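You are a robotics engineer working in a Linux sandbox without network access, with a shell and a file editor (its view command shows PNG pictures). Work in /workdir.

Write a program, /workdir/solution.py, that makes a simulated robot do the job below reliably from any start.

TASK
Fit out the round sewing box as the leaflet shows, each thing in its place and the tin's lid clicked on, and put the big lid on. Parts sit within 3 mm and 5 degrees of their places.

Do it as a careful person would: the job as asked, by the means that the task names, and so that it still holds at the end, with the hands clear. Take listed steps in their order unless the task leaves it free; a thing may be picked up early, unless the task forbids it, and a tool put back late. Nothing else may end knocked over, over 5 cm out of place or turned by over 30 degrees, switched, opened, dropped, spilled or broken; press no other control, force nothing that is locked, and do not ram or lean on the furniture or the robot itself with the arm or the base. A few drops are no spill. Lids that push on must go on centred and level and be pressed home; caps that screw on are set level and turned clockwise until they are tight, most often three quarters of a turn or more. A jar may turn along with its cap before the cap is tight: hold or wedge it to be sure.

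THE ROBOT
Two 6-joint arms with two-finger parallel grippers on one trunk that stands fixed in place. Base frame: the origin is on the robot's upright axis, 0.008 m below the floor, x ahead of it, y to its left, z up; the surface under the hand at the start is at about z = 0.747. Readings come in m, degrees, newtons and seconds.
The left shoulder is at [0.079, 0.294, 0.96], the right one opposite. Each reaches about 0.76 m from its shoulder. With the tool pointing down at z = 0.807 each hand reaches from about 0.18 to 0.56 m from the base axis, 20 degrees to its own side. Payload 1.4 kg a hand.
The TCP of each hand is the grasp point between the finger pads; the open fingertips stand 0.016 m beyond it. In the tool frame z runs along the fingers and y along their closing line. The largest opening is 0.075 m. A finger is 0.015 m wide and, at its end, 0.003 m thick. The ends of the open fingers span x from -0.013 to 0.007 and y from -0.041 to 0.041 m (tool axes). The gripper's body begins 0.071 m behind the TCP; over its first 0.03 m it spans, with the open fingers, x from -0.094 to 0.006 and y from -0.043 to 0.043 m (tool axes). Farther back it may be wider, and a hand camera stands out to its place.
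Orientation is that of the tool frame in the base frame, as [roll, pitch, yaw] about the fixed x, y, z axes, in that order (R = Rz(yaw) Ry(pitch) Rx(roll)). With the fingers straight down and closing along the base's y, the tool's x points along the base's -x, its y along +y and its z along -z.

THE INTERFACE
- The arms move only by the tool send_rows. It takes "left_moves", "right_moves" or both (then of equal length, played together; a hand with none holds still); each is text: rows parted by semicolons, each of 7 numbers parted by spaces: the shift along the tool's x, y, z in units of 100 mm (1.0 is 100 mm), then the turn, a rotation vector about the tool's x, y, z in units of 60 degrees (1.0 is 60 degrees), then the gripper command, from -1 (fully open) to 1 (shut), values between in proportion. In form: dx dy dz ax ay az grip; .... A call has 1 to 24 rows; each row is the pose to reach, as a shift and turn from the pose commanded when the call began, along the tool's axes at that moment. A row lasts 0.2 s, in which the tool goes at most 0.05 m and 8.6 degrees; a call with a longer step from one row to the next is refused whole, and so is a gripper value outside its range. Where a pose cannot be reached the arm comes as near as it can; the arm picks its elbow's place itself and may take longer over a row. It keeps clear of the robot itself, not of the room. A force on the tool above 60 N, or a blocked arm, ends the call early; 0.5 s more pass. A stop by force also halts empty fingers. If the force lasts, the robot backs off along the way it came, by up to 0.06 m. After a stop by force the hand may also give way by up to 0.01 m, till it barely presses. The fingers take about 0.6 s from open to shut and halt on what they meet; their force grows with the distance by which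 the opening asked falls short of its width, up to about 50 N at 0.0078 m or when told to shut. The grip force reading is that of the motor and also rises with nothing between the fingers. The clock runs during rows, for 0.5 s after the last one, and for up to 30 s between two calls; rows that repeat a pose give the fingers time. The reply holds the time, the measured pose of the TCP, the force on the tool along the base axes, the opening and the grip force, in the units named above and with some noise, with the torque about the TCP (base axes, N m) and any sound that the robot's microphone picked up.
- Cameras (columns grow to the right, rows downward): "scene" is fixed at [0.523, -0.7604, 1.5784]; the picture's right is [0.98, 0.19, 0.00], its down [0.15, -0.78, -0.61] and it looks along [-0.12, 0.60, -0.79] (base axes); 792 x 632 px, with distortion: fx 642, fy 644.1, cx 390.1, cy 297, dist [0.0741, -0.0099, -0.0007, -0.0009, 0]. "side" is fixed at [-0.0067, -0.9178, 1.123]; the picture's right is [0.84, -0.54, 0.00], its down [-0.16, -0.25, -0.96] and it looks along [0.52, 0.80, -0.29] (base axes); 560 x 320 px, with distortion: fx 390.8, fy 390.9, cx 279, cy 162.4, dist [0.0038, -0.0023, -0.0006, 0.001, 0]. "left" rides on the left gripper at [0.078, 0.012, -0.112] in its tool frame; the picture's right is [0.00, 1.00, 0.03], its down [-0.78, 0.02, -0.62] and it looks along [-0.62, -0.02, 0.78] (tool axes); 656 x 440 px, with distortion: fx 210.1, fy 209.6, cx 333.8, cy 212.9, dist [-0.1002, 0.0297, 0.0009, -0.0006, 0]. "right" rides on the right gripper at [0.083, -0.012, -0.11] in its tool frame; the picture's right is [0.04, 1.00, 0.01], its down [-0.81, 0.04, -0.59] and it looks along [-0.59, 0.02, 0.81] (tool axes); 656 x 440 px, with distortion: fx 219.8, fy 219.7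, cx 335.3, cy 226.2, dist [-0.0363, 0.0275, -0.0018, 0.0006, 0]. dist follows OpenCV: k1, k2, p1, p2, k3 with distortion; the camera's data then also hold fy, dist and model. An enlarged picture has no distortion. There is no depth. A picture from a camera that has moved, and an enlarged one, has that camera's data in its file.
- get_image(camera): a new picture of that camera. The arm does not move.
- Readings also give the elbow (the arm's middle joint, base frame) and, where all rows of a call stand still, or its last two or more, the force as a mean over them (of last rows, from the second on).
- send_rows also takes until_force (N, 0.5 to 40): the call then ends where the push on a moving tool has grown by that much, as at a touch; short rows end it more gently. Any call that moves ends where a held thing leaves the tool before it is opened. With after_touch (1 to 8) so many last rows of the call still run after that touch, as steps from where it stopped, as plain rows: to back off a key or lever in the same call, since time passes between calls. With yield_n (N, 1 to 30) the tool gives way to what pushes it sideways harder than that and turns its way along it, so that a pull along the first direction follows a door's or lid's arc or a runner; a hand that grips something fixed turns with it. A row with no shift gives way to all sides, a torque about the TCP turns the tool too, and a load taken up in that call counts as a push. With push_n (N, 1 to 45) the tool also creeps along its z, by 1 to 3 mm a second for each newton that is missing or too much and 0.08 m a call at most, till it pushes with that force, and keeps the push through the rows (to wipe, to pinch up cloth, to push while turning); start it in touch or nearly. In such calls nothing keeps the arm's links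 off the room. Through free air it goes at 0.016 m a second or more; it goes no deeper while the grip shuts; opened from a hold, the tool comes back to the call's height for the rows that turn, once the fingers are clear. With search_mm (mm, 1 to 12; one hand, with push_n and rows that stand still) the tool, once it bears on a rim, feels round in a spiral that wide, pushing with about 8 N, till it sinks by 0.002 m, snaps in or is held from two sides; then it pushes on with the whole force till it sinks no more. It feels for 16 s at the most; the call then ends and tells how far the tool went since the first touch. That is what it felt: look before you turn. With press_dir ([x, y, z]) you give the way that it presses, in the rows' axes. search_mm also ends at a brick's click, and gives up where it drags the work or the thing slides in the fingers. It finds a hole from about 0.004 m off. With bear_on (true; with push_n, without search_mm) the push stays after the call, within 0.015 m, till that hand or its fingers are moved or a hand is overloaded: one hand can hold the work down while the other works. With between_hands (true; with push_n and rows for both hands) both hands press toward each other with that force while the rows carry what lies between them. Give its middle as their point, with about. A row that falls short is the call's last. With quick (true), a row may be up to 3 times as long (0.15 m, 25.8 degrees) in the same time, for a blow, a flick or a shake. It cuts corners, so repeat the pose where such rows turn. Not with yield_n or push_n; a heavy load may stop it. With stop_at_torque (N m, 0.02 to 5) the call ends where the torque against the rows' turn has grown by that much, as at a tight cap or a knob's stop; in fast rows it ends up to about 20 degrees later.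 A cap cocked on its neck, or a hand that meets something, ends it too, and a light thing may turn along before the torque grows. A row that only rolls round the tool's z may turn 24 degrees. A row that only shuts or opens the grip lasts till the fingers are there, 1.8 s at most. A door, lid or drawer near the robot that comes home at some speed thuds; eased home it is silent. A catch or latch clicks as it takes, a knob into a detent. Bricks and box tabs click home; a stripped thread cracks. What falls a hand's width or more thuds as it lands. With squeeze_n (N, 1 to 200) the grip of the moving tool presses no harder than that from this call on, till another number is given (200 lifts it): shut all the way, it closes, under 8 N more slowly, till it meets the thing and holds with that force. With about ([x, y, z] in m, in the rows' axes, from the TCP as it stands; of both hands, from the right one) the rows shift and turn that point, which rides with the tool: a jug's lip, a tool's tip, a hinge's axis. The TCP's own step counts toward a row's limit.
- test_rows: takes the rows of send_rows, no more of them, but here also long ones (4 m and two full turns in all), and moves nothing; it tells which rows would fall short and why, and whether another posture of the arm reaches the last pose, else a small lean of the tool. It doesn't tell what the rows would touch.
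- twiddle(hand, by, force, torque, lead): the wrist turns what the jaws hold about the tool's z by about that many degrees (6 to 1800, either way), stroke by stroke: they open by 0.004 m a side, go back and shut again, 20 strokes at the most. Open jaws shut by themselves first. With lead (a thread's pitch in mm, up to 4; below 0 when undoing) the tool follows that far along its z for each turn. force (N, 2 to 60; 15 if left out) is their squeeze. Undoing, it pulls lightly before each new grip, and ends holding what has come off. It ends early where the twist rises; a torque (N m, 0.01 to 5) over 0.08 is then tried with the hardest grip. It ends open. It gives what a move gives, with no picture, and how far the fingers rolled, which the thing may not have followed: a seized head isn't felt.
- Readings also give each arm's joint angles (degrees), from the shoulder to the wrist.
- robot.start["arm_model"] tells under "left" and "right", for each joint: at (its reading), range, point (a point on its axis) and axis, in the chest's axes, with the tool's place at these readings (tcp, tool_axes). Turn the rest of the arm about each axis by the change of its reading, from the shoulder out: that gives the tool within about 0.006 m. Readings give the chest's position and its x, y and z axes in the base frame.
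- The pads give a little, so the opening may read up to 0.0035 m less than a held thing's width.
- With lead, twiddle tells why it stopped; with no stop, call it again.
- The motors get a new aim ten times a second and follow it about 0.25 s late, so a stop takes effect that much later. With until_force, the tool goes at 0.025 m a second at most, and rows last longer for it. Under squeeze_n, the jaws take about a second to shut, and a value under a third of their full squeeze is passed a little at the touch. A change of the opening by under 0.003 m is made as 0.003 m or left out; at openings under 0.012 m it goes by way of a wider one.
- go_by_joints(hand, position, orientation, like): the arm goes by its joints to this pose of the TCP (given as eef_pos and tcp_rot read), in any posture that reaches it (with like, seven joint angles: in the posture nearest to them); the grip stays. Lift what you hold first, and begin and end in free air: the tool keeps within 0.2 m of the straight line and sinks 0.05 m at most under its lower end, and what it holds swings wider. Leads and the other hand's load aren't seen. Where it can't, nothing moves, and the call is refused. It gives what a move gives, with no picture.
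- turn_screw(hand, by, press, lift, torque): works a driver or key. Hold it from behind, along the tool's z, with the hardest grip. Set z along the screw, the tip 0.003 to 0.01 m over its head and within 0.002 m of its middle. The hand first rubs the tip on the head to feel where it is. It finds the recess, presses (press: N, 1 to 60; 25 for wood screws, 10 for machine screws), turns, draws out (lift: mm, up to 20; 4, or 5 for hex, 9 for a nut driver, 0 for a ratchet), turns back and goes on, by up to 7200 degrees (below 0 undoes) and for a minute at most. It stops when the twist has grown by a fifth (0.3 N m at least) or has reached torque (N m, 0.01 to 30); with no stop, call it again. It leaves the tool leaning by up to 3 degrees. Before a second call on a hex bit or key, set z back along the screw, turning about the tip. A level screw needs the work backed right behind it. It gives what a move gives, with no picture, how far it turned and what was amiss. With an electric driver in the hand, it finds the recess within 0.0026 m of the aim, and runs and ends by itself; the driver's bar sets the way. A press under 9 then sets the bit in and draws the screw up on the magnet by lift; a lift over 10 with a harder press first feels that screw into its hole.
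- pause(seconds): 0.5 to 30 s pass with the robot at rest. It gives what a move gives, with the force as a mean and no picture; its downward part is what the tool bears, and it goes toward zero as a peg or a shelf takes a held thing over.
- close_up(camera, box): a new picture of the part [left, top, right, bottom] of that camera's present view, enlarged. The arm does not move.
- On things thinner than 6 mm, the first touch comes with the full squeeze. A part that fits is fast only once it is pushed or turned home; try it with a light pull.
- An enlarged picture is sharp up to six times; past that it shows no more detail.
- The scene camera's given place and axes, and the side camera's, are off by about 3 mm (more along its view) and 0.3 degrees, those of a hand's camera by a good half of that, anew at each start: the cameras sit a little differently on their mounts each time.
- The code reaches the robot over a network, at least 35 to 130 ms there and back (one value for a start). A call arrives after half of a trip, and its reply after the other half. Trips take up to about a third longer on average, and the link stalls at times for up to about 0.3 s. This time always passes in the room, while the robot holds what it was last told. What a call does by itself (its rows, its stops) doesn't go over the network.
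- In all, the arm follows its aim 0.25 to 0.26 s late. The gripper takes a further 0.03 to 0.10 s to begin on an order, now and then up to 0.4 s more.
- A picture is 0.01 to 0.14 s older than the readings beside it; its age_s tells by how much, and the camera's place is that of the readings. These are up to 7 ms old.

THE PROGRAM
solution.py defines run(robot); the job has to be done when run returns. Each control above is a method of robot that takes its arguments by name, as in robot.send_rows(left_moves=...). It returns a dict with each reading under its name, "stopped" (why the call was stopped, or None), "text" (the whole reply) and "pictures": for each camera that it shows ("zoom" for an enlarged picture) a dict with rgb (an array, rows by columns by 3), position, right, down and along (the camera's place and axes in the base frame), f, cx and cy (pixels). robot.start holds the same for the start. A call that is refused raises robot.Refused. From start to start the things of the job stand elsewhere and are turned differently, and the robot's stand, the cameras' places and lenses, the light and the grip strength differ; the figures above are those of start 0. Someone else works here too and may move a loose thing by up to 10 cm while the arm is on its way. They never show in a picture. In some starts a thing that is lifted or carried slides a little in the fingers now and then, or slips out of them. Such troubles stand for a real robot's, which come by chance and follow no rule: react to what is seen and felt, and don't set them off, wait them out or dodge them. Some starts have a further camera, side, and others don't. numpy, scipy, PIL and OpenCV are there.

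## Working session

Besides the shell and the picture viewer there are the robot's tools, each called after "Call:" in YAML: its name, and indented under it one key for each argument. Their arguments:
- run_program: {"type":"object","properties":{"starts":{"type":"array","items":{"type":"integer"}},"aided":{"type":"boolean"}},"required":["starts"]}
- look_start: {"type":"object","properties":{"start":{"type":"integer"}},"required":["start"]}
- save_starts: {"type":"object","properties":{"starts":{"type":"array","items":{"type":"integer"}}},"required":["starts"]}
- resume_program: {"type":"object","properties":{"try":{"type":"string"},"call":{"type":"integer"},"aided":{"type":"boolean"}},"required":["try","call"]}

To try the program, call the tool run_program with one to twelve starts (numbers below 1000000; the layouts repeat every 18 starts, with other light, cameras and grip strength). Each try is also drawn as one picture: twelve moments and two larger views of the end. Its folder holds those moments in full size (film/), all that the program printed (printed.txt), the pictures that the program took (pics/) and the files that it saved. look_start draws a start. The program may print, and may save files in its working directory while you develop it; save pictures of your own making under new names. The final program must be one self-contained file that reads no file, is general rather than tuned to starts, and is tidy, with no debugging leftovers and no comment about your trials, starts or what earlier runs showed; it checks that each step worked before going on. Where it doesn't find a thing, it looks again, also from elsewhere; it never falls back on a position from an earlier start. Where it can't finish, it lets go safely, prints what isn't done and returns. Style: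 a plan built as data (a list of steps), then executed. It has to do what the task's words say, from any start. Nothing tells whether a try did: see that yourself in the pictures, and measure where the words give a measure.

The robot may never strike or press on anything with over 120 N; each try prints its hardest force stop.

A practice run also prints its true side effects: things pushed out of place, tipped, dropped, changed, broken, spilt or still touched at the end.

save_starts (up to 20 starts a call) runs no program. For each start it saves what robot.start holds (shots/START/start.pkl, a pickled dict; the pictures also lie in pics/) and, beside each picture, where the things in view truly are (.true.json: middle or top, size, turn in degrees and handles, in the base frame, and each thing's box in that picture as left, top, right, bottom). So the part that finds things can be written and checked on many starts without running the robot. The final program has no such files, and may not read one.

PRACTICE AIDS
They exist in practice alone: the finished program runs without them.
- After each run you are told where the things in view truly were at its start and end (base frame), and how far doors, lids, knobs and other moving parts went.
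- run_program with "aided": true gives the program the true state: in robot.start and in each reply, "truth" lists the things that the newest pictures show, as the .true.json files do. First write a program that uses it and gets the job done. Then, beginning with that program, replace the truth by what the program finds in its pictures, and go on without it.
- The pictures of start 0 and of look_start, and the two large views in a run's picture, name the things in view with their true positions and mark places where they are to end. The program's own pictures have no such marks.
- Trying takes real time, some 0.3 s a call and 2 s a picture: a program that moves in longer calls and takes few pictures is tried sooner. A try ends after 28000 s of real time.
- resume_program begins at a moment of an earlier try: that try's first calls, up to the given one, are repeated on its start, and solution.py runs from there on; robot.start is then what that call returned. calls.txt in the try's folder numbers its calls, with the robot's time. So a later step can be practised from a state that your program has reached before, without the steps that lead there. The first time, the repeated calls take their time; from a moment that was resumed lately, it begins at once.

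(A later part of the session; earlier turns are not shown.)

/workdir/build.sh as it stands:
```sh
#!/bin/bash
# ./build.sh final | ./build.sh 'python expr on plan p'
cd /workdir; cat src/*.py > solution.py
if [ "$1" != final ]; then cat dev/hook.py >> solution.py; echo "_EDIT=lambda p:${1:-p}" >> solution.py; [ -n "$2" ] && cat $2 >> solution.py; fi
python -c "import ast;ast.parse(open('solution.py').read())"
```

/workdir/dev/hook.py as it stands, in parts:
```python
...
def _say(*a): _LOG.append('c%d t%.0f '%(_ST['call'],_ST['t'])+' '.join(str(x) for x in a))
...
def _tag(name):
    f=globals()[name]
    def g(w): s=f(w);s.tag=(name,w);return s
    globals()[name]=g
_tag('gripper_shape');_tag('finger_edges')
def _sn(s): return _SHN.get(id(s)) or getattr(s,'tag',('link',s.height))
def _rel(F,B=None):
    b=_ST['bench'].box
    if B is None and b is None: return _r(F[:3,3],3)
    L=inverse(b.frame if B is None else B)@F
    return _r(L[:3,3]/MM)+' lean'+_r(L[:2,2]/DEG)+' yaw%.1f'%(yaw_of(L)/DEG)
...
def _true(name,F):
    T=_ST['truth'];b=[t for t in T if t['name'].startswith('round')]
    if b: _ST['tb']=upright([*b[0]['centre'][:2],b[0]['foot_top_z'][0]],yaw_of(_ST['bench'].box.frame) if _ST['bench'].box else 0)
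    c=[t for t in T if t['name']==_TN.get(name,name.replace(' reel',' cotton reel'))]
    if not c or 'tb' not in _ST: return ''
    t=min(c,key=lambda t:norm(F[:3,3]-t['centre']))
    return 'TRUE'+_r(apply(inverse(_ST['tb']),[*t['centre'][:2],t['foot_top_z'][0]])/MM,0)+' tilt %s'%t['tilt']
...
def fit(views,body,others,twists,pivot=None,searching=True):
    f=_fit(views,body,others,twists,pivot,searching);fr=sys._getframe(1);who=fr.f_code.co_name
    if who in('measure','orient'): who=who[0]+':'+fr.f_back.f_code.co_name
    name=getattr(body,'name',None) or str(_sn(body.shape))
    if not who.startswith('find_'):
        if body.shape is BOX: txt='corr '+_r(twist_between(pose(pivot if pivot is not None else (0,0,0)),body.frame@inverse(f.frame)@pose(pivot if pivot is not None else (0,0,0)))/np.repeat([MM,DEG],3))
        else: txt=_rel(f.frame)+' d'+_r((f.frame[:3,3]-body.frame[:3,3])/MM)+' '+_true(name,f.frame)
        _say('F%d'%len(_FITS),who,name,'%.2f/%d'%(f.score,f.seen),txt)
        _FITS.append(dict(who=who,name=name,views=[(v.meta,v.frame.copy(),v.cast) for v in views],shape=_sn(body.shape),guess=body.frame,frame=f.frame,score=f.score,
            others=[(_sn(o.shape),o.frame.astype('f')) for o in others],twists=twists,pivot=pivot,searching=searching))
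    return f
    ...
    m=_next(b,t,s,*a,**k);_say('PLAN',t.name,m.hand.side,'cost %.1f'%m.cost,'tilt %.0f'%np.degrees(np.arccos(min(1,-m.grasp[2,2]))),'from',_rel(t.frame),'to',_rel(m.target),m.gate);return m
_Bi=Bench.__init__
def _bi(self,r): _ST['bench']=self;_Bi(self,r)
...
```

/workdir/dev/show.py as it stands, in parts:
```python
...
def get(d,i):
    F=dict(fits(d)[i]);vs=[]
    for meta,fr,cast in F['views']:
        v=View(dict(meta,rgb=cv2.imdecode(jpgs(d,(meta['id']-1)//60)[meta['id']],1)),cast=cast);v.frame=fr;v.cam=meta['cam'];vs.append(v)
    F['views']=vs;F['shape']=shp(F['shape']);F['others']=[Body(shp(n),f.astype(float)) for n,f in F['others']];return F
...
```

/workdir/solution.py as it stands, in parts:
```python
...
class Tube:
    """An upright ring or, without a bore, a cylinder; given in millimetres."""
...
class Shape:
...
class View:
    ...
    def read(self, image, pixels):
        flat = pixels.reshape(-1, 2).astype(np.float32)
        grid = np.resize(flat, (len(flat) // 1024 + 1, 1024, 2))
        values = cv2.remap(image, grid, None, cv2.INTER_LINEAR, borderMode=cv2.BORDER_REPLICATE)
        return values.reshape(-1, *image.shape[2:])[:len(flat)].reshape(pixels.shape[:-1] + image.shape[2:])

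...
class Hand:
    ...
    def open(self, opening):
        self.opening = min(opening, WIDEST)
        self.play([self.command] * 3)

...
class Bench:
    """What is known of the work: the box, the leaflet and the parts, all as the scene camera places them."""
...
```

```bash
cd /workdir && cat src/i_job.py
```

```text
# ---------------------------------------------------------------- handling

def ends_of(thing):
    """The points of a thing's foot that have to meet their places."""
    return np.outer([0] if thing.kind.round else [-1, 1], [thing.shape.radius, 0, 0])


def miss_of(thing, target):
    """How far a thing's foot is off the target sideways, and how high over it."""
    ends = apply(thing.frame, ends_of(thing))
    places = apply(target, ends_of(thing))
    misses = min(ends - places, ends - places[::-1], key=lambda apart: norm(apart).sum())
    return norm(misses[:, :2]).max(), misses[:, 2].max()


def is_seated(thing, seat):
    if thing.frame is None:
        return False
    aside, over = miss_of(thing, seat)
    return aside < 3 * MM and over < 4 * MM and tilt_of(thing.frame) < (1.5 if thing.kind is KINDS["big lid"] else 5) * DEG


def aloft(bench, tool):
    """The tool's frame, raised so that the empty fingers pass over everything."""
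    return shifted(tool, UP * max(bench.level + CARRY + 0.02 - tool[2, 3], 0.0))


def pick(bench, thing, move):
    hand = move.hand

    def over(height):
        return shifted(thing.frame @ move.grasp, UP * height)

    bench.employ(hand)
    hand.opening = opening_for(thing, PICK_GAP)
    clear = round_about(thing, 0.025)[:, 2].max() - over(0)[2, 3]
    hand.travel(aloft(bench, over(clear + 0.01)))
    bench.review(hand, thing)
    hand.settle(over(clear), 2 * MM)
    bench.sight(hand, thing, thing.leeway(3, 1.5))
    hand.settle(over(clear - 4 * MM), 1.5 * MM)
    hand.settle(over(4 * MM), 2 * MM)
    bench.sight(hand, thing, thing.leeway(2, 1))
    hand.settle(over(0), 1.1 * MM)
    hand.shut(thing.kind.squeeze)
    if not hand.holds(thing):
        hand.open(opening_for(thing, PICK_GAP))
        raise Setback(f"the fingers didn't get hold of the {thing.name}")
    bench.sight(hand, thing, thing.leeway(1.2, 1.2), 0)
    hand.load, hand.hold = thing, inverse(hand.frame) @ thing.frame
    thing.fitted, thing.last_seen = False, None


def lift(bench, hand):
    """Lift the load clear of everything, and out from under the robot's own platform if need be."""
    thing, outward = hand.load, 0.0
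    while Body(TRUNK, np.eye(4)).distance(round_about(thing, 0.0) + [outward, 0, 0.06]).min() < 0.015:
        outward += 0.005
    if outward:
        hand.glide(shifted(hand.frame, UP * 0.01), 0.008)
        hand.glide(shifted(hand.frame, [outward, 0, 0]), 0.012)
    hand.glide(carried(bench, hand, thing.frame), 0.015)


def carried(bench, hand, frame):
    """The tool's frame that holds the load over that frame, high enough to pass over everything."""
    thing = hand.load
    height = bench.level + CARRY + 0.01 * thing.kind.large - Body(thing.shape, frame).lowest
    return shifted(frame, UP * height) @ inverse(hand.hold)


def carry(bench, move):
    hand, thing = move.hand, move.hand.load
    lift(bench, hand)
    hand.travel(carried(bench, hand, move.target))
    if thing.kind.large and bench.in_box(thing):
        bench.other(hand).look_on(bench.box.frame[:3, 3])
        bench.orient(bench.other(hand), round_about(bench.box, 0.01))
    bench.watch(hand)
    if not move.gate:
        bench.review(hand, thing)
    slide = twist_between(move.grasp, inverse(hand.hold))
    if norm(slide[:3]) > 3 * MM or norm(slide[3:]) > 4 * DEG:
        opening = opening_for(thing, RELEASE_GAP)
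        if best_stance(bench, hand, thing, move.target, inverse(hand.hold), opening, move.cost + 8, SPINS[:1])[1] is None:
            raise Setback(f"the {thing.name} has slid too far in the fingers")
    if miss_of(thing, move.target)[0] > 6 * MM:
        hand.settle(carried(bench, hand, move.target), 3 * MM)
        bench.watch(hand)


def line_up(bench, move, nudge):
    """Bring the load close over its target, as the cameras measure it."""
    hand, thing = move.hand, move.hand.load
    within, shift = (1 if move.gate else 2.5) * MM, nudge + UP * (move.gate + 5) * MM
    for _ in range(4):
        hand.settle(shifted(move.target, shift) @ inverse(hand.hold), 0.9 * within, apply(hand.hold, ends_of(thing)))
        bench.watch(hand)
        aside, over = miss_of(thing, shifted(move.target, shift))
        if aside < within and abs(over) < 2 * within:
            return


def lower(bench, move, nudge):
    """Lower the load to its target till it is there or something holds it up; whether it is there."""
    hand, thing, clicks = move.hand, move.hand.load, move.hand.clicks
    for number, height in enumerate([*np.arange(move.gate - 1, 0, -5), -3]):
        aim = shifted(move.target, nudge + UP * height * MM)
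        hand.glide(aim @ inverse(hand.hold), 3 * MM)
        if thing.kind.large and number in (1, 3) and height > 0:
            bench.watch(hand)
        if miss_of(thing, aim)[1] > 6.5 * MM:
            break
        hand.steer(aim @ inverse(hand.hold), 0.25, level=True)
    bench.watch(hand)
    thing.clicked = hand.clicks > clicks
    return thing.clicked or miss_of(thing, move.target)[1] < (max(3.5, move.gate / 4) if move.gate else 8) * MM


def let_go(bench, hand):
    thing, hand.load = hand.load, None
    if thing:
        hand.open(opening_for(thing, RELEASE_GAP))
        hand.glide(shifted(hand.frame, UP * 0.03), 0.008)
    hand.glide(aloft(bench, hand.frame))


def put_down(bench, move):
    thing = move.hand.load
    carry(bench, move)
    for attempt in range(6):
        nudge = heading(2.4 * attempt) * 0.6 * MM * np.sqrt(max(attempt - 1, 0))
        line_up(bench, move, nudge)
        if lower(bench, move, nudge):
            break
    else:
        raise Setback(f"the {thing.name} doesn't go down")
    rest = shifted(move.base.frame @ move.rest, (thing.frame - move.target)[:3, 3] * [1, 1, 0])
    let_go(bench, move.hand)
    thing.frame = rest
    bench.inspect(move.hand, thing)


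def free_hand(bench, hand):
    """Set down what the hand holds on a free spot, and rise clear of the work."""
    for _ in range(3):
        try:
            if hand.load:
                move = best_release(bench, hand, hand.load, inverse(hand.hold), free_spots(bench, hand.load, 10))
                if move.hand:
                    put_down(bench, move)
            elif not hand.post:
                let_go(bench, hand)
            return
        except Setback as setback:
            print(f"Freeing the {hand.side} hand: {setback}")


def seat_thing(bench, thing, base, seat):
    """Make one move toward the seat; whether the thing sits there now."""
    if not is_seated(thing, base.frame @ seat):
        move = next_move(bench, thing, base, seat)
        pick(bench, thing, move)
        put_down(bench, move)
    thing.fitted = is_seated(thing, base.frame @ seat)
    return thing.fitted


def press_home(bench, thing, base, seat):
    """Press on the middle of a seated lid with the fingertips; whether it has clicked."""
    if not seat_thing(bench, thing, base, seat) or thing.clicked:
        return thing.fitted
    options = []
    for hand, tilt in itertools.product(bench.hands, TILTS):
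        grasp = pose(UP * thing.shape.height, tool_axes(0, tilt * DEG)) @ pose([-3 * MM, 0, -16.5 * MM])
        cost, spin = best_stance(bench, hand, thing, thing.frame, grasp, 0.016)
        if spin is not None:
            options.append((cost + (tilt / 30) ** 2 + 0.5 * bool(hand.post), hand, thing.frame @ spin @ grasp))
    if not options:
        raise Impasse(f"neither hand can press on the {thing.name}")
    _, hand, tool = min(options, key=lambda option: option[0])
    bench.employ(hand)
    hand.opening = 0.016
    hand.travel(aloft(bench, tool))
    hand.settle(shifted(tool, UP * 0.012), 2 * MM)
    bench.orient(hand)
    clicks = hand.clicks
    hand.settle(shifted(tool, UP * 2 * MM), 1 * MM)
    for depth in np.arange(5, 90, 5) * MM:
        if hand.clicks > clicks or hand.force[2] > 50:
            break
        hand.glide(shifted(tool, -UP * depth), 3 * MM)
        hand.steer(tool, 0.4, level=True)
    let_go(bench, hand)
    thing.clicked = hand.clicks > clicks
    bench.inspect(hand, thing)
    return thing.clicked and is_seated(thing, base.frame @ seat)


# ---------------------------------------------------------------- the plan

@dataclass
class Step:
    title: str
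    action: object
    thing: Thing
    base: Body
    seat: np.ndarray


def make_plan(bench, reel_order):
    def on_floor(at, yaw=0):
        return upright(np.array([*at, FLOOR]) * MM, yaw * DEG)

    box, tin = bench.box, bench.named("tin")[0]
    rows = [("cream divider into its guides", seat_thing, "cream divider", 0, box, on_floor((0, 0), 90)),
            ("teal divider across it", seat_thing, "teal divider", 0, box, on_floor((0, 0))),
            *[(f"{name} onto its peg", seat_thing, name, 0, box, on_floor(at)) for name, at in zip(reel_order, PEGS)],
            *[(f"thimble {k + 1} onto its stub", seat_thing, "thimble", k, box, on_floor(at))
              for k, at in enumerate(STUBS)],
            ("pincushion into its ring", seat_thing, "pincushion", 0, box, on_floor(CUSHION_RING)),
            ("tin into its ring", seat_thing, "tin", 0, box, on_floor(TIN_RING)),
            ("tin's lid onto the tin", seat_thing, "tin lid", 0, tin, pose(UP * 20 * MM)),
            ("tin's lid clicked on", press_home, "tin lid", 0, tin, pose(UP * 20 * MM)),
            ("big lid onto the box", seat_thing, "big lid", 0, box, pose(UP * 40 * MM))]
    return [Step(title, action, bench.named(name)[k], base, seat) for title, action, name, k, base, seat in rows]


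def execute(bench, step):
    for _ in range(12):
        try:
            if bench.missing():
                bench.find([step.thing, step.base])
            if step.action(bench, step.thing, step.base, step.seat):
                return
        except Setback as setback:
            print(f"{step.title}: {setback}")
            for hand in bench.hands:
                free_hand(bench, hand)
            if any(hand.load for hand in bench.hands):
                break
    raise Impasse(f"{step.title} didn't succeed")


def withdraw(bench):
    """Leave both hands empty and out of the way."""
    for hand in bench.hands:
        free_hand(bench, hand)
        try:
            if hand.load:
                hand.glide(shifted(hand.frame, UP * (bench.ground(hand.load) - hand.load.lowest)), 5 * MM)
                let_go(bench, hand)
            hand.park()
        except Setback as setback:
            print(f"Withdrawing: {setback}")


def run(robot):
    bench, plan = Bench(robot), None
    try:
        bench.survey()
        plan = make_plan(bench, bench.read_leaflet())
        while plan:
            execute(bench, plan[0])
            plan.pop(0)
        print("The box is fitted out and closed.")
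    except (Impasse, Setback, robot.Refused) as reason:
        print(f"Stopped: {reason}")
        print("Not done: " + ("; ".join(step.title for step in plan) if plan else "everything"))
    if bench.board:
        withdraw(bench)
```

```bash
cd /workdir && sed -n 232,272p src/b_vision.py; cat dev/show.py; cat sm.sh tr.sh py; cat dev/ed.py; ls dev runs; df -h . | tail -1
```

```text
                         np.array([lean, lean, spin]) * DEG])


def pixel_rates(view, places, pivot, twists):
    moves = twists[:, None, :3] + np.cross(twists[:, None, 3:], places - pivot)
    return (view.project(places + 1e-3 * moves) - view.project(places)) * 1e3


def search(view, body, others, twists, pivot):
    """The amounts of the twists that best lay the body's outline on the picture's edges."""
    random = np.random.default_rng(0)
    amounts = np.zeros(len(twists))
    trials = random.normal(size=(2500, len(twists))) * 1.2
    reach = None
    while reach is None or reach > 1.3:
        rows = Body(body.shape, twisted(body.frame, amounts @ twists, pivot)).outline(view.eye, others)
        rows = rows[view.holds(view.project(rows[:, :3]))]
        if len(rows) < 8:
            break
        rows = rows[random.permutation(len(rows))[:260]]
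        pixels, normals, sided = view.trace(rows)
        rates = pixel_rates(view, rows[:, :3], pivot, twists)
        across = (rates * normals).sum(-1)
        stiffness = across @ across.T / len(rows)
        reach = max(1.3, 0.22 * np.sqrt(np.trace(stiffness)) if reach is None else 0.55 * reach)
        spread = view.spread_maps(reach)
        jitter = np.linalg.cholesky(np.linalg.inv(stiffness / (0.7 * reach) ** 2 + 4 * np.eye(len(twists))))
        for _ in range(3):
            moved = pixels + np.tensordot(trials - amounts, rates, 1)
            worth = view.support(spread, moved, normals, sided) @ rows[:, 9] / rows[:, 9].sum()
            best = trials[np.argsort(0.003 * (trials ** 2).sum(1) - worth)[:40]]
            trials = np.vstack([best, best.repeat(14, 0) + random.normal(size=(560, len(twists))) @ jitter.T])
        amounts = best[0]
    return amounts


def edge_peaks(view, pixels, normals, sided, reach=7):
    """Offsets (pixels along the normals) and strengths of the edges near each sample."""
    steps = np.arange(-reach - 1, reach + 1.1, 0.5)
    along = normals[:, None, None, ::-1] * [1, -1] * np.linspace(-2, 2, 3)[:, None]
    profile = view.read(view.tones, (pixels[:, None] + normals[:, None] * steps[:, None])[:, :, None] + along).mean(2)
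from bundle import *
import sys,functools
@functools.lru_cache(3)
def jpgs(d,k): return pickle.load(open(d+'/jpg%02d.pkl'%k,'rb'))
@functools.lru_cache(2)
def fits(d): return pickle.load(open(d+'/fits.pkl','rb'))
def shp(n):
    if isinstance(n,str): return globals()[n]
    return Shape(.038,n[1],[Tube(38,0,n[1]/MM)]) if n[0]=='link' else globals()[n[0]](n[1])
def rd(n): return '/workdir/runs/%03d_start%s'%(int(n.split('_')[0]),n.split('_')[1])
def get(d,i):
    F=dict(fits(d)[i]);vs=[]
    for meta,fr,cast in F['views']:
        v=View(dict(meta,rgb=cv2.imdecode(jpgs(d,(meta['id']-1)//60)[meta['id']],1)),cast=cast);v.frame=fr;v.cam=meta['cam'];vs.append(v)
    F['views']=vs;F['shape']=shp(F['shape']);F['others']=[Body(shp(n),f.astype(float)) for n,f in F['others']];return F
if __name__=='__main__':
    ims=[];lab=[];cols,w=3,600
    for a in sys.argv[1:]:
        if '_' in a: d=rd(a);continue
        if 'x' in a: cols,w=map(int,a.split('x'));continue
        F=get(d,int(a.rstrip('nab')))
        for k,v in enumerate(F['views']):
            if ('a' in a and k!=0) or ('b' in a and k!=1): continue
            im=(255*(v.rgb/255.)**.7).astype(np.uint8)
            ims.append(im if 'n' in a else draw(v,Body(F['shape'],F['frame']).outline(v.eye,F['others']),im));lab.append('%s %s %s %.2f'%(a,F['who'],F['name'],F['score']))
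    sheet(ims,'a',cols,w,lab)
#!/bin/bash
# sm.sh RUN : events of each try
for d in /workdir/runs/$(printf %03d $1)_start*; do echo "== ${d##*/}"; grep -E "PRINT|TEXT${2:+|$2}" $d/trace.txt | grep -v "heard: snap\|fitted out" | sed -E 's/ lean\[[^]]*\]//g; s/ yaw[-0-9.]*//g; s/ t[0-9]+ / /' | cut -c1-${W:-150}; done
#!/bin/bash
# tr.sh RUN_START from to [grep -v pattern]
d=$(printf "/workdir/runs/%03d_start%s" ${1%_*} ${1#*_})
awk -v a=$2 -v b=$3 '{c=substr($1,2)+0} c>=a&&c<=b' $d/trace.txt | grep -v " spot \| review ${4:+\|$4}" | sed -E 's/ t[0-9]+ / /; s/m:watch [a-z ]+ /W /; s/o:measure BOX/B/; s/settle<line_up/sl/; s/ g[0-9]+ q3=[0-9]+//; s/lower<[a-z_]+/lo/; s/ (M|lag|load|tilt|corr) / /g; s/ lean/ /' | cut -c1-${W:-130}
#!/bin/bash
cd /workdir/dev; OMP_NUM_THREADS=1 PYTHONPATH=.:$PYTHONPATH exec python "$@"
import re
class F:
    def __init__(s,c):
        import glob;s.p=glob.glob('/workdir/src/%s_*.py'%c)[0];s.s=open(s.p).read()
    def __enter__(s): return s
    def __exit__(s,e,*a):
        if not e: open(s.p,'w').write(s.s)
    def r(s,a,b):
        assert s.s.count(a)>=1,a;s.s=s.s.replace(a,b)
    def span(s,name):
        m=re.search(r'^( *)def %s\(.*\n(?:(?:\1 +.*)?\n)*'%name,s.s,re.M);assert m,name
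        return m.start(),m.start()+len(m.group(0).rstrip('\n'))+1
    def f(s,name,new):
        a,b=s.span(name);rest=s.s[b:]
        s.s=s.s[:a]+(new.lstrip('\n')+rest if new else rest.lstrip('\n'))
dev:
at.pkl
bundle.py
ed.py
g1.py
g10.py
g2.py
g3.py
g4.py
g5.py
g6.py
g7.py
g8.py
g9.py
hook.py
kin.py
p1.py
p2.py
rp.py
s1.py
s2.py
show.py
slides.py
util.py

runs:
002_start4
003_start4
004_start0
004_start4
005_start1
005_start13
005_start15
005_start17
005_start2
005_start3
005_start6
005_start8
006_start2
006_start3
007_start0
007_start11
007_start4
008_start1
008_start10
008_start11
008_start14
008_start16
008_start4
008_start5
008_start8
009_start11
009_start13
009_start2
009_start26
009_start3
009_start4
009_start5
009_start7
009_start9
/dev/vda        252G  4.0G   78G   5% /
```

```bash
cd /workdir && python - <<'E'
p='dev/hook.py';s=open(p).read()
s=s.replace("_tag('gripper_shape');_tag('finger_edges')","_tag('gripper_shape');_tag('finger_edges');_tag('camera_shape')")
s=s.replace("if who in('measure','orient'): who=who[0]+':'+fr.f_back.f_code.co_name","""if who=='<genexpr>': who='find_'
    if who in('refit','orient','perch'): who={'r':'m'}.get(who[0],who[0])+':'+fr.f_back.f_code.co_name
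    who={'candidates':'spot','p:candidates':'spot P','confirm':'review','p:confirm':'review P'}.get(who,who)""")
s=s.replace("_Bi=Bench.__init__","""_spot=Bench.spot
def _sp(self,views,thing):
    t=time.process_time();_spot(self,views,thing)
    if thing.last_seen is not None or thing.frame is None or time.process_time()-t>3: _say('SPOT',thing.name,len(views),'%.1fs'%(time.process_time()-t),None if thing.frame is None else _rel(thing.frame)+' '+_true(thing.name,thing.frame))
Bench.spot=_sp
_Bi=Bench.__init__""")
open(p,'w').write(s)
p='dev/show.py';s=open(p).read()
s=s.replace("Shape(.038,n[1],[Tube(38,","Shape(.044,n[1],[Tube(44,")
open(p,'w').write(s)
E
rm -rf runs/*/pics; ./build.sh; python -m pyflakes solution.py 2>&1 | head; nproc; free -g
```

```text
python3.13: No module named pyflakes
2
               total        used        free      shared  buff/cache   available
Mem:               3           0           3           0           0           3
Swap:              0           0           0
```

Call:
run_program:
  starts: [9,11,13,26,6,12,15,17]
  aided: true

```text
start 9: the program ran to its end; ended at 120 s after 100 calls; force stops 0; side effects: none; picture: runs/010_start9/film.png
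truly, at the start (base frame, m): cream divider middle [0.539, 0.384, 0.773], turned 179.0 degrees; teal divider middle [0.539, 0.339, 0.773], turned 179.0 degrees; red cotton reel middle [0.513, 0.224, 0.773], turned 130.0 degrees; orange cotton reel middle [0.402, 0.259, 0.773], turned 156.0 degrees; yellow cotton reel middle [0.563, 0.228, 0.773], turned -157.0 degrees; purple cotton reel middle [0.536, 0.291, 0.773], turned -160.0 degrees; blue cotton reel middle [0.412, 0.158, 0.773], turned -2.0 degrees; green cotton reel middle [0.473, 0.3, 0.773], turned 115.0 degrees; thimble middle [0.412, 0.213, 0.766], turned -80.0 degrees; thimble middle [0.485, 0.141, 0.766], turned -155.0 degrees; pincushion middle [0.6, 0.278, 0.773], turned 108.0 degrees; button tin middle [0.626, 0.19, 0.769], turned -149.0 degrees; sewing box lid middle [0.459, -0.292, 0.775], turned -78.0 degrees; button tin lid middle [0.634, 0.1, 0.76], turned 121.0 degrees; round sewing box middle [0.509, -0.005, 0.781], turned -91.0 degrees; sewing project board middle [0.534, -0.006, 0.755], turned -91.0 degrees
truly, at the end (base frame, m): cream divider middle [0.509, -0.008, 0.779], turned 89.0 degrees; teal divider middle [0.539, 0.339, 0.773], turned 179.0 degrees; red cotton reel middle [0.513, 0.224, 0.773], turned 130.0 degrees; orange cotton reel middle [0.402, 0.259, 0.773], turned 156.0 degrees; yellow cotton reel middle [0.563, 0.228, 0.773], turned -157.0 degrees; purple cotton reel middle [0.536, 0.291, 0.773], turned -160.0 degrees; blue cotton reel middle [0.412, 0.158, 0.773], turned -2.0 degrees; green cotton reel middle [0.473, 0.3, 0.773], turned 115.0 degrees; thimble middle [0.412, 0.213, 0.766], turned -80.0 degrees; thimble middle [0.485, 0.141, 0.766], turned -155.0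 degrees; pincushion middle [0.6, 0.278, 0.773], turned 108.0 degrees; button tin middle [0.626, 0.19, 0.769], turned -149.0 degrees; sewing box lid middle [0.459, -0.292, 0.775], turned -78.0 degrees; button tin lid middle [0.634, 0.1, 0.76], turned 121.0 degrees; round sewing box middle [0.509, -0.007, 0.781], turned -91.0 degrees; sewing project board middle [0.534, -0.006, 0.755], turned -91.0 degrees
Traceback (most recent call last):
  File "solution.py", line 1975, in run
    try: _run(_Spy(robot))
         ~~~~^^^^^^^^^^^^^
  File "solution.py", line 1879, in run
    execute(bench, plan[0])
    ~~~~~~~^^^^^^^^^^^^^^^^
  File "solution.py", line 1849, in execute
    if step.action(bench, step.thing, step.base, step.seat):
       ~~~~~~~~~~~^^^^^^^^^^^^^^^^^^^^^^^^^^^^^^^^^^^^^^^^^
  File "solution.py", line 1779, in seat_thing
    put_down(bench, move)
    ~~~~~~~~^^^^^^^^^^^^^
  File "solution.py", line 1756, in put_down
    bench.inspect(move.hand, thing)
    ~~~~~~~~~~~~~^^^^^^^^^^^^^^^^^^
  File "solution.py", line 1417, in inspect
    views = [close] * (exact or not views) + views
            ~~~~~~~~^~~~~~~~~~~~~~~~~~~~~~
TypeError: can't multiply sequence by non-int of type 'numpy.bool'

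calls 100 pics 59 sim 120 real 241 cpu 36

start 11: the program ran to its end; ended at 160 s after 123 calls; force stops 0; side effects: none; picture: runs/010_start11/film.png
truly, at the start (base frame, m): cream divider middle [0.38, 0.366, 0.775], turned 21.0 degrees; teal divider middle [0.376, 0.317, 0.775], turned -175.0 degrees; red cotton reel middle [0.411, 0.12, 0.775], turned -5.0 degrees; orange cotton reel middle [0.435, 0.2, 0.775], turned -40.0 degrees; yellow cotton reel middle [0.394, 0.272, 0.775], turned -88.0 degrees; purple cotton reel middle [0.356, 0.253, 0.775], turned 133.0 degrees; blue cotton reel middle [0.252, 0.088, 0.775], turned -78.0 degrees; green cotton reel middle [0.304, 0.275, 0.775], turned 100.0 degrees; thimble middle [0.287, 0.182, 0.768], turned -177.0 degrees; thimble middle [0.369, 0.132, 0.768], turned 92.0 degrees; pincushion middle [0.455, 0.248, 0.775], turned -87.0 degrees; button tin middle [0.493, 0.194, 0.771], turned -90.0 degrees; sewing box lid middle [0.362, -0.34, 0.777], turned 145.0 degrees; button tin lid middle [0.509, 0.106, 0.763], turned 88.0 degrees; round sewing box middle [0.381, -0.029, 0.783], turned -85.0 degrees; sewing project board middle [0.406, -0.026, 0.757], turned -85.0 degrees
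truly, at the end (base frame, m): cream divider middle [0.382, -0.03, 0.781], turned -85.0 degrees; teal divider middle [0.376, 0.317, 0.775], turned -175.0 degrees; red cotton reel middle [0.411, 0.12, 0.775], turned -5.0 degrees; orange cotton reel middle [0.435, 0.2, 0.775], turned -40.0 degrees; yellow cotton reel middle [0.394, 0.272, 0.775], turned -88.0 degrees; purple cotton reel middle [0.356, 0.253, 0.775], turned 133.0 degrees; blue cotton reel middle [0.252, 0.088, 0.775], turned -78.0 degrees; green cotton reel middle [0.304, 0.275, 0.775], turned 100.0 degrees; thimble middle [0.287, 0.182, 0.768], turned -177.0 degrees; thimble middle [0.369, 0.132, 0.768], turned 92.0 degrees; pincushion middle [0.455, 0.248, 0.775], turned -87.0 degrees; button tin middle [0.493, 0.194, 0.771], turned -90.0 degrees; sewing box lid middle [0.362, -0.34, 0.777], turned 145.0 degrees; button tin lid middle [0.509, 0.106, 0.763], turned 88.0 degrees; round sewing box middle [0.382, -0.029, 0.783], turned -85.0 degrees; sewing project board middle [0.406, -0.026, 0.757], turned -85.0 degrees
cream divider into its guides: the cream divider slipped out of the fingers
cream divider into its guides: the cream divider slipped out of the fingers
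Traceback (most recent call last):
  File "solution.py", line 1975, in run
    try: _run(_Spy(robot))
         ~~~~^^^^^^^^^^^^^
  File "solution.py", line 1879, in run
    execute(bench, plan[0])
    ~~~~~~~^^^^^^^^^^^^^^^^
  File "solution.py", line 1849, in execute
    if step.action(bench, step.thing, step.base, step.seat):
       ~~~~~~~~~~~^^^^^^^^^^^^^^^^^^^^^^^^^^^^^^^^^^^^^^^^^
  File "solution.py", line 1779, in seat_thing
    put_down(bench, move)
    ~~~~~~~~^^^^^^^^^^^^^
  File "solution.py", line 1756, in put_down
    bench.inspect(move.hand, thing)
    ~~~~~~~~~~~~~^^^^^^^^^^^^^^^^^^
  File "solution.py", line 1417, in inspect
    views = [close] * (exact or not views) + views
            ~~~~~~~~^~~~~~~~~~~~~~~~~~~~~~
TypeError: can't multiply sequence by non-int of type 'numpy.bool'

calls 123 pics 67 sim 160 real 295 cpu 45

start 13: the program ran to its end; ended at 130 s after 111 calls; force stops 0; side effects: none; picture: runs/010_start13/film.png
truly, at the start (base frame, m): cream divider middle [0.535, 0.383, 0.775], turned -174.0 degrees; teal divider middle [0.54, 0.338, 0.775], turned -174.0 degrees; red cotton reel middle [0.525, 0.207, 0.775], turned 144.0 degrees; orange cotton reel middle [0.432, 0.246, 0.775], turned 38.0 degrees; yellow cotton reel middle [0.557, 0.26, 0.775], turned 31.0 degrees; green cotton reel middle [0.494, 0.284, 0.775], turned -3.0 degrees; blue cotton reel middle [0.423, 0.133, 0.775], turned 37.0 degrees; purple cotton reel middle [0.474, 0.116, 0.775], turned 132.0 degrees; thimble middle [0.424, 0.209, 0.768], turned 156.0 degrees; thimble middle [0.549, 0.16, 0.768], turned 20.0 degrees; pincushion middle [0.603, 0.256, 0.775], turned -21.0 degrees; button tin middle [0.592, 0.195, 0.771],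 turned 24.0 degrees; sewing box lid middle [0.636, -0.291, 0.777], turned 7.0 degrees; button tin lid middle [0.669, 0.098, 0.762], turned 177.0 degrees; round sewing box middle [0.554, -0.007, 0.783], turned -84.0 degrees; sewing project board middle [0.578, -0.005, 0.757], turned -84.0 degrees
truly, at the end (base frame, m): cream divider middle [0.554, -0.008, 0.781], turned 96.0 degrees; teal divider middle [0.54, 0.338, 0.775], turned -174.0 degrees; red cotton reel middle [0.525, 0.207, 0.775], turned 144.0 degrees; orange cotton reel middle [0.432, 0.246, 0.775], turned 38.0 degrees; yellow cotton reel middle [0.557, 0.26, 0.775], turned 31.0 degrees; green cotton reel middle [0.494, 0.284, 0.775], turned -3.0 degrees; blue cotton reel middle [0.423, 0.133, 0.775], turned 37.0 degrees; purple cotton reel middle [0.474, 0.116, 0.775], turned 132.0 degrees; thimble middle [0.424, 0.209, 0.768], turned 156.0 degrees; thimble middle [0.549, 0.16, 0.768], turned 20.0 degrees; pincushion middle [0.603, 0.256, 0.775], turned -21.0 degrees; button tin middle [0.592, 0.195, 0.771], turned 24.0 degrees; sewing box lid middle [0.636, -0.291, 0.777], turned 7.0 degrees; button tin lid middle [0.669, 0.098, 0.762], turned 177.0 degrees; round sewing box middle [0.554, -0.007, 0.783], turned -84.0 degrees; sewing project board middle [0.578, -0.005, 0.757], turned -84.0 degrees
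Traceback (most recent call last):
  File "solution.py", line 1975, in run
    try: _run(_Spy(robot))
         ~~~~^^^^^^^^^^^^^
  File "solution.py", line 1879, in run
    execute(bench, plan[0])
    ~~~~~~~^^^^^^^^^^^^^^^^
  File "solution.py", line 1849, in execute
    if step.action(bench, step.thing, step.base, step.seat):
       ~~~~~~~~~~~^^^^^^^^^^^^^^^^^^^^^^^^^^^^^^^^^^^^^^^^^
  File "solution.py", line 1779, in seat_thing
    put_down(bench, move)
    ~~~~~~~~^^^^^^^^^^^^^
  File "solution.py", line 1756, in put_down
    bench.inspect(move.hand, thing)
    ~~~~~~~~~~~~~^^^^^^^^^^^^^^^^^^
  File "solution.py", line 1417, in inspect
    views = [close] * (exact or not views) + views
            ~~~~~~~~^~~~~~~~~~~~~~~~~~~~~~
TypeError: can't multiply sequence by non-int of type 'numpy.bool'

calls 111 pics 63 sim 130 real 248 cpu 41

start 26: the program ran to its end; ended at 88 s after 69 calls; force stops 0; side effects: none; picture: runs/010_start26/film.png
truly, at the start (base frame, m): cream divider middle [0.533, 0.128, 0.763], turned 174.0 degrees; teal divider middle [0.538, 0.173, 0.763], turned 174.0 degrees; red cotton reel middle [0.499, 0.011, 0.763], turned 179.0 degrees; orange cotton reel middle [0.499, 0.068, 0.763], turned 142.0 degrees; yellow cotton reel middle [0.56, 0.063, 0.763], turned 75.0 degrees; purple cotton reel middle [0.592, -0.021, 0.763], turned -62.0 degrees; blue cotton reel middle [0.411, -0.012, 0.763], turned -155.0 degrees; green cotton reel middle [0.409, 0.095, 0.763], turned 157.0 degrees; thimble middle [0.614, -0.203, 0.756], turned 111.0 degrees; thimble middle [0.444, -0.052, 0.756], turned 103.0 degrees; pincushion middle [0.61, 0.049, 0.763], turned -156.0 degrees; button tin middle [0.654, -0.042,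 0.759], turned 0.0 degrees; sewing box lid middle [0.381, -0.466, 0.765], turned -25.0 degrees; button tin lid middle [0.631, -0.144, 0.75], turned -172.0 degrees; round sewing box middle [0.471, -0.212, 0.771], turned -96.0 degrees; sewing project board middle [0.496, -0.215, 0.745], turned -96.0 degrees
truly, at the end (base frame, m): cream divider middle [0.484, 0.036, 0.763], turned 174.0 degrees; teal divider middle [0.538, 0.173, 0.763], turned 174.0 degrees; red cotton reel middle [0.499, 0.011, 0.763], turned 179.0 degrees; orange cotton reel middle [0.499, 0.068, 0.763], turned 142.0 degrees; yellow cotton reel middle [0.56, 0.063, 0.763], turned 75.0 degrees; purple cotton reel middle [0.592, -0.021, 0.763], turned -62.0 degrees; blue cotton reel middle [0.411, -0.012, 0.763], turned -155.0 degrees; green cotton reel middle [0.409, 0.095, 0.763], turned 157.0 degrees; thimble middle [0.614, -0.203, 0.756], turned 111.0 degrees; thimble middle [0.444, -0.052, 0.756], turned 103.0 degrees; pincushion middle [0.61, 0.049, 0.763], turned -156.0 degrees; button tin middle [0.654, -0.042, 0.759], turned 0.0 degrees; sewing box lid middle [0.381, -0.466, 0.765], turned -25.0 degrees; button tin lid middle [0.631, -0.144, 0.75], turned -172.0 degrees; round sewing box middle [0.471, -0.212, 0.771], turned -96.0 degrees; sewing project board middle [0.496, -0.215, 0.745], turned -96.0 degrees
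Traceback (most recent call last):
  File "solution.py", line 1975, in run
    try: _run(_Spy(robot))
         ~~~~^^^^^^^^^^^^^
  File "solution.py", line 1879, in run
    execute(bench, plan[0])
    ~~~~~~~^^^^^^^^^^^^^^^^
  File "solution.py", line 1849, in execute
    if step.action(bench, step.thing, step.base, step.seat):
       ~~~~~~~~~~~^^^^^^^^^^^^^^^^^^^^^^^^^^^^^^^^^^^^^^^^^
  File "solution.py", line 1779, in seat_thing
    put_down(bench, move)
    ~~~~~~~~^^^^^^^^^^^^^
  File "solution.py", line 1756, in put_down
    bench.inspect(move.hand, thing)
    ~~~~~~~~~~~~~^^^^^^^^^^^^^^^^^^
  File "solution.py", line 1417, in inspect
    views = [close] * (exact or not views) + views
            ~~~~~~~~^~~~~~~~~~~~~~~~~~~~~~
TypeError: can't multiply sequence by non-int of type 'numpy.bool'

calls 69 pics 43 sim 87 real 165 cpu 31

start 6: the program ran to its end; ended at 94 s after 48 calls; force stops 0; side effects: none; picture: runs/010_start6/film.png
truly, at the start (base frame, m): cream divider middle [0.495, 0.334, 0.775], turned 2.0 degrees; teal divider middle [0.491, 0.394, 0.775], turned 1.0 degrees; red cotton reel middle [0.387, 0.294, 0.775], turned -147.0 degrees; orange cotton reel middle [0.404, 0.181, 0.775], turned -61.0 degrees; yellow cotton reel middle [0.526, 0.304, 0.775], turned -43.0 degrees; purple cotton reel middle [0.422, 0.265, 0.775], turned 170.0 degrees; blue cotton reel middle [0.445, 0.228, 0.775], turned -139.0 degrees; green cotton reel middle [0.494, 0.186, 0.775], turned -98.0 degrees; thimble middle [0.366, 0.195, 0.768], turned -91.0 degrees; thimble middle [0.544, 0.146, 0.768], turned -23.0 degrees; pincushion middle [0.59, 0.283, 0.775], turned -122.0 degrees; button tin middle [0.583, 0.213, 0.771], turned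 -170.0 degrees; sewing box lid middle [0.55, -0.279, 0.777], turned -174.0 degrees; button tin lid middle [0.633, 0.117, 0.762], turned -164.0 degrees; round sewing box middle [0.481, -0.012, 0.783], turned -88.0 degrees; sewing project board middle [0.506, -0.011, 0.757], turned -88.0 degrees
truly, at the end (base frame, m): cream divider middle [0.495, 0.334, 0.775], turned 2.0 degrees; teal divider middle [0.491, 0.394, 0.775], turned 1.0 degrees; red cotton reel middle [0.387, 0.294, 0.775], turned -147.0 degrees; orange cotton reel middle [0.404, 0.181, 0.775], turned -61.0 degrees; yellow cotton reel middle [0.526, 0.304, 0.775], turned -43.0 degrees; purple cotton reel middle [0.422, 0.265, 0.775], turned 170.0 degrees; blue cotton reel middle [0.445, 0.228, 0.775], turned -139.0 degrees; green cotton reel middle [0.494, 0.186, 0.775], turned -98.0 degrees; thimble middle [0.366, 0.195, 0.768], turned -91.0 degrees; thimble middle [0.544, 0.146, 0.768], turned -23.0 degrees; pincushion middle [0.59, 0.283, 0.775], turned -122.0 degrees; button tin middle [0.583, 0.213, 0.771], turned -170.0 degrees; sewing box lid middle [0.55, -0.279, 0.777], turned -174.0 degrees; button tin lid middle [0.633, 0.117, 0.762], turned -164.0 degrees
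Stopped: the leaflet can't be read
Not done: everything
calls 48 pics 26 sim 94 real 146 cpu 28

start 12: the program ran to its end; ended at 119 s after 88 calls; force stops 0; side effects: none; picture: runs/010_start12/film.png
truly, at the start (base frame, m): cream divider middle [0.429, 0.229, 0.768], turned 180.0 degrees; teal divider middle [0.436, 0.199, 0.768], turned 180.0 degrees; red cotton reel middle [0.365, 0.025, 0.768], turned -30.0 degrees; orange cotton reel middle [0.308, -0.001, 0.768], turned 12.0 degrees; yellow cotton reel middle [0.312, 0.04, 0.768], turned 33.0 degrees; purple cotton reel middle [0.424, 0.154, 0.768], turned 75.0 degrees; blue cotton reel middle [0.315, 0.12, 0.768], turned 99.0 degrees; green cotton reel middle [0.354, 0.097, 0.768], turned -54.0 degrees; thimble middle [0.412, 0.0, 0.761], turned -116.0 degrees; thimble middle [0.551, -0.129, 0.761], turned -138.0 degrees; pincushion middle [0.527, 0.106, 0.768], turned 38.0 degrees; button tin middle [0.512, 0.026, 0.764], turned 119.0 degrees; sewing box lid middle [0.311, -0.428, 0.77], turned -30.0 degrees; button tin lid middle [0.528, -0.036, 0.756], turned 177.0 degrees; round sewing box middle [0.403, -0.161, 0.776], turned -90.0 degrees; sewing project board middle [0.428, -0.161, 0.75], turned -90.0 degrees
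truly, at the end (base frame, m): cream divider middle [0.403, -0.16, 0.774], turned 90.0 degrees; teal divider middle [0.436, 0.199, 0.768], turned 180.0 degrees; red cotton reel middle [0.365, 0.025, 0.768], turned -30.0 degrees; orange cotton reel middle [0.308, -0.001, 0.768], turned 12.0 degrees; yellow cotton reel middle [0.312, 0.04, 0.768], turned 33.0 degrees; purple cotton reel middle [0.424, 0.154, 0.768], turned 75.0 degrees; blue cotton reel middle [0.315, 0.12, 0.768], turned 99.0 degrees; green cotton reel middle [0.354, 0.097, 0.768], turned -54.0 degrees; thimble middle [0.412, 0.0, 0.761], turned -116.0 degrees; thimble middle [0.551, -0.129, 0.761], turned -138.0 degrees; pincushion middle [0.527, 0.106, 0.768], turned 38.0 degrees; button tin middle [0.512, 0.026, 0.764], turned 119.0 degrees; sewing box lid middle [0.311, -0.428, 0.77], turned -30.0 degrees; button tin lid middle [0.528, -0.036, 0.756], turned 177.0 degrees; round sewing box middle [0.403, -0.161, 0.776], turned -90.0 degrees; sewing project board middle [0.428, -0.161, 0.75], turned -90.0 degrees
Traceback (most recent call last):
  File "solution.py", line 1975, in run
    try: _run(_Spy(robot))
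         ~~~~^^^^^^^^^^^^^
  File "solution.py", line 1879, in run
    execute(bench, plan[0])
    ~~~~~~~^^^^^^^^^^^^^^^^
  File "solution.py", line 1849, in execute
    if step.action(bench, step.thing, step.base, step.seat):
       ~~~~~~~~~~~^^^^^^^^^^^^^^^^^^^^^^^^^^^^^^^^^^^^^^^^^
  File "solution.py", line 1779, in seat_thing
    put_down(bench, move)
    ~~~~~~~~^^^^^^^^^^^^^
  File "solution.py", line 1756, in put_down
    bench.inspect(move.hand, thing)
    ~~~~~~~~~~~~~^^^^^^^^^^^^^^^^^^
  File "solution.py", line 1417, in inspect
    views = [close] * (exact or not views) + views
            ~~~~~~~~^~~~~~~~~~~~~~~~~~~~~~
TypeError: can't multiply sequence by non-int of type 'numpy.bool'

calls 88 pics 51 sim 118 real 276 cpu 59

start 15: the program ran to its end; ended at 117 s after 101 calls; force stops 0; side effects: none; picture: runs/010_start15/film.png
truly, at the start (base frame, m): cream divider middle [0.507, 0.259, 0.763], turned 180.0 degrees; teal divider middle [0.506, 0.214, 0.763], turned 180.0 degrees; red cotton reel middle [0.395, 0.152, 0.763], turned -17.0 degrees; orange cotton reel middle [0.493, 0.17, 0.763], turned 55.0 degrees; yellow cotton reel middle [0.549, 0.063, 0.763], turned 14.0 degrees; purple cotton reel middle [0.624, -0.137, 0.763], turned 111.0 degrees; blue cotton reel middle [0.451, 0.167, 0.763], turned -19.0 degrees; green cotton reel middle [0.515, 0.045, 0.763], turned 8.0 degrees; thimble middle [0.409, 0.057, 0.756], turned -49.0 degrees; thimble middle [0.448, -0.276, 0.756], turned 144.0 degrees; pincushion middle [0.566, 0.169, 0.763], turned 97.0 degrees; button tin middle [0.598, 0.081, 0.759], turned -129.0 degrees; sewing box lid middle [0.514, -0.403, 0.765], turned -45.0 degrees; button tin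 lid middle [0.626, 0.005, 0.75], turned 104.0 degrees; round sewing box middle [0.479, -0.131, 0.771], turned -90.0 degrees; sewing project board middle [0.504, -0.131, 0.745], turned -90.0 degrees
truly, at the end (base frame, m): cream divider middle [0.479, -0.132, 0.769], turned 90.0 degrees; teal divider middle [0.506, 0.214, 0.763], turned 180.0 degrees; red cotton reel middle [0.395, 0.152, 0.763], turned -17.0 degrees; orange cotton reel middle [0.493, 0.17, 0.763], turned 55.0 degrees; yellow cotton reel middle [0.549, 0.063, 0.763], turned 14.0 degrees; purple cotton reel middle [0.624, -0.137, 0.763], turned 111.0 degrees; blue cotton reel middle [0.451, 0.167, 0.763], turned -19.0 degrees; green cotton reel middle [0.515, 0.045, 0.763], turned 8.0 degrees; thimble middle [0.409, 0.057, 0.756], turned -49.0 degrees; thimble middle [0.448, -0.276, 0.756], turned 144.0 degrees; pincushion middle [0.566, 0.169, 0.763], turned 97.0 degrees; button tin middle [0.598, 0.081, 0.759], turned -129.0 degrees; sewing box lid middle [0.514, -0.403, 0.765], turned -45.0 degrees; button tin lid middle [0.626, 0.005, 0.75], turned 104.0 degrees; round sewing box middle [0.479, -0.131, 0.771], turned -90.0 degrees; sewing project board middle [0.504, -0.131, 0.745], turned -90.0 degrees
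Traceback (most recent call last):
  File "solution.py", line 1975, in run
    try: _run(_Spy(robot))
         ~~~~^^^^^^^^^^^^^
  File "solution.py", line 1879, in run
    execute(bench, plan[0])
    ~~~~~~~^^^^^^^^^^^^^^^^
  File "solution.py", line 1849, in execute
    if step.action(bench, step.thing, step.base, step.seat):
       ~~~~~~~~~~~^^^^^^^^^^^^^^^^^^^^^^^^^^^^^^^^^^^^^^^^^
  File "solution.py", line 1779, in seat_thing
    put_down(bench, move)
    ~~~~~~~~^^^^^^^^^^^^^
  File "solution.py", line 1756, in put_down
    bench.inspect(move.hand, thing)
    ~~~~~~~~~~~~~^^^^^^^^^^^^^^^^^^
  File "solution.py", line 1417, in inspect
    views = [close] * (exact or not views) + views
            ~~~~~~~~^~~~~~~~~~~~~~~~~~~~~~
TypeError: can't multiply sequence by non-int of type 'numpy.bool'

calls 101 pics 59 sim 117 real 227 cpu 37

start 17: the program ran to its end; ended at 116 s after 94 calls; force stops 0; side effects: none; picture: runs/010_start17/film.png
truly, at the start (base frame, m): cream divider middle [0.484, 0.357, 0.766], turned 5.0 degrees; teal divider middle [0.48, 0.402, 0.766], turned -159.0 degrees; red cotton reel middle [0.515, 0.302, 0.766], turned -43.0 degrees; orange cotton reel middle [0.43, 0.17, 0.766], turned -169.0 degrees; yellow cotton reel middle [0.367, 0.31, 0.766], turned 35.0 degrees; purple cotton reel middle [0.382, 0.134, 0.766], turned 103.0 degrees; blue cotton reel middle [0.354, 0.229, 0.766], turned 180.0 degrees; green cotton reel middle [0.468, 0.299, 0.766], turned -146.0 degrees; thimble middle [0.499, 0.247, 0.759], turned -98.0 degrees; thimble middle [0.523, 0.197, 0.759], turned 162.0 degrees; pincushion middle [0.564, 0.287, 0.766], turned 167.0 degrees; button tin middle [0.6, 0.225, 0.762], turned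 -142.0 degrees; sewing box lid middle [0.507, -0.259, 0.768], turned 11.0 degrees; button tin lid middle [0.601, 0.124, 0.753], turned -97.0 degrees; round sewing box middle [0.488, 0.012, 0.774], turned -85.0 degrees; sewing project board middle [0.513, 0.014, 0.748], turned -85.0 degrees
truly, at the end (base frame, m): cream divider middle [0.488, 0.01, 0.772], turned -85.0 degrees; teal divider middle [0.48, 0.402, 0.766], turned -159.0 degrees; red cotton reel middle [0.515, 0.302, 0.766], turned -43.0 degrees; orange cotton reel middle [0.43, 0.17, 0.766], turned -169.0 degrees; yellow cotton reel middle [0.367, 0.31, 0.766], turned 35.0 degrees; purple cotton reel middle [0.382, 0.134, 0.766], turned 103.0 degrees; blue cotton reel middle [0.354, 0.229, 0.766], turned 180.0 degrees; green cotton reel middle [0.468, 0.299, 0.766], turned -146.0 degrees; thimble middle [0.499, 0.247, 0.759], turned -98.0 degrees; thimble middle [0.523, 0.197, 0.759], turned 162.0 degrees; pincushion middle [0.564, 0.287, 0.766], turned 167.0 degrees; button tin middle [0.6, 0.225, 0.762], turned -142.0 degrees; sewing box lid middle [0.507, -0.259, 0.768], turned 11.0 degrees; button tin lid middle [0.601, 0.124, 0.753], turned -97.0 degrees; round sewing box middle [0.487, 0.011, 0.774], turned -85.0 degrees; sewing project board middle [0.513, 0.014, 0.748], turned -85.0 degrees
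Traceback (most recent call last):
  File "solution.py", line 1975, in run
    try: _run(_Spy(robot))
         ~~~~^^^^^^^^^^^^^
  File "solution.py", line 1879, in run
    execute(bench, plan[0])
    ~~~~~~~^^^^^^^^^^^^^^^^
  File "solution.py", line 1849, in execute
    if step.action(bench, step.thing, step.base, step.seat):
       ~~~~~~~~~~~^^^^^^^^^^^^^^^^^^^^^^^^^^^^^^^^^^^^^^^^^
  File "solution.py", line 1779, in seat_thing
    put_down(bench, move)
    ~~~~~~~~^^^^^^^^^^^^^
  File "solution.py", line 1756, in put_down
    bench.inspect(move.hand, thing)
    ~~~~~~~~~~~~~^^^^^^^^^^^^^^^^^^
  File "solution.py", line 1417, in inspect
    views = [close] * (exact or not views) + views
            ~~~~~~~~^~~~~~~~~~~~~~~~~~~~~~
TypeError: can't multiply sequence by non-int of type 'numpy.bool'

calls 94 pics 55 sim 116 real 229 cpu 34
```

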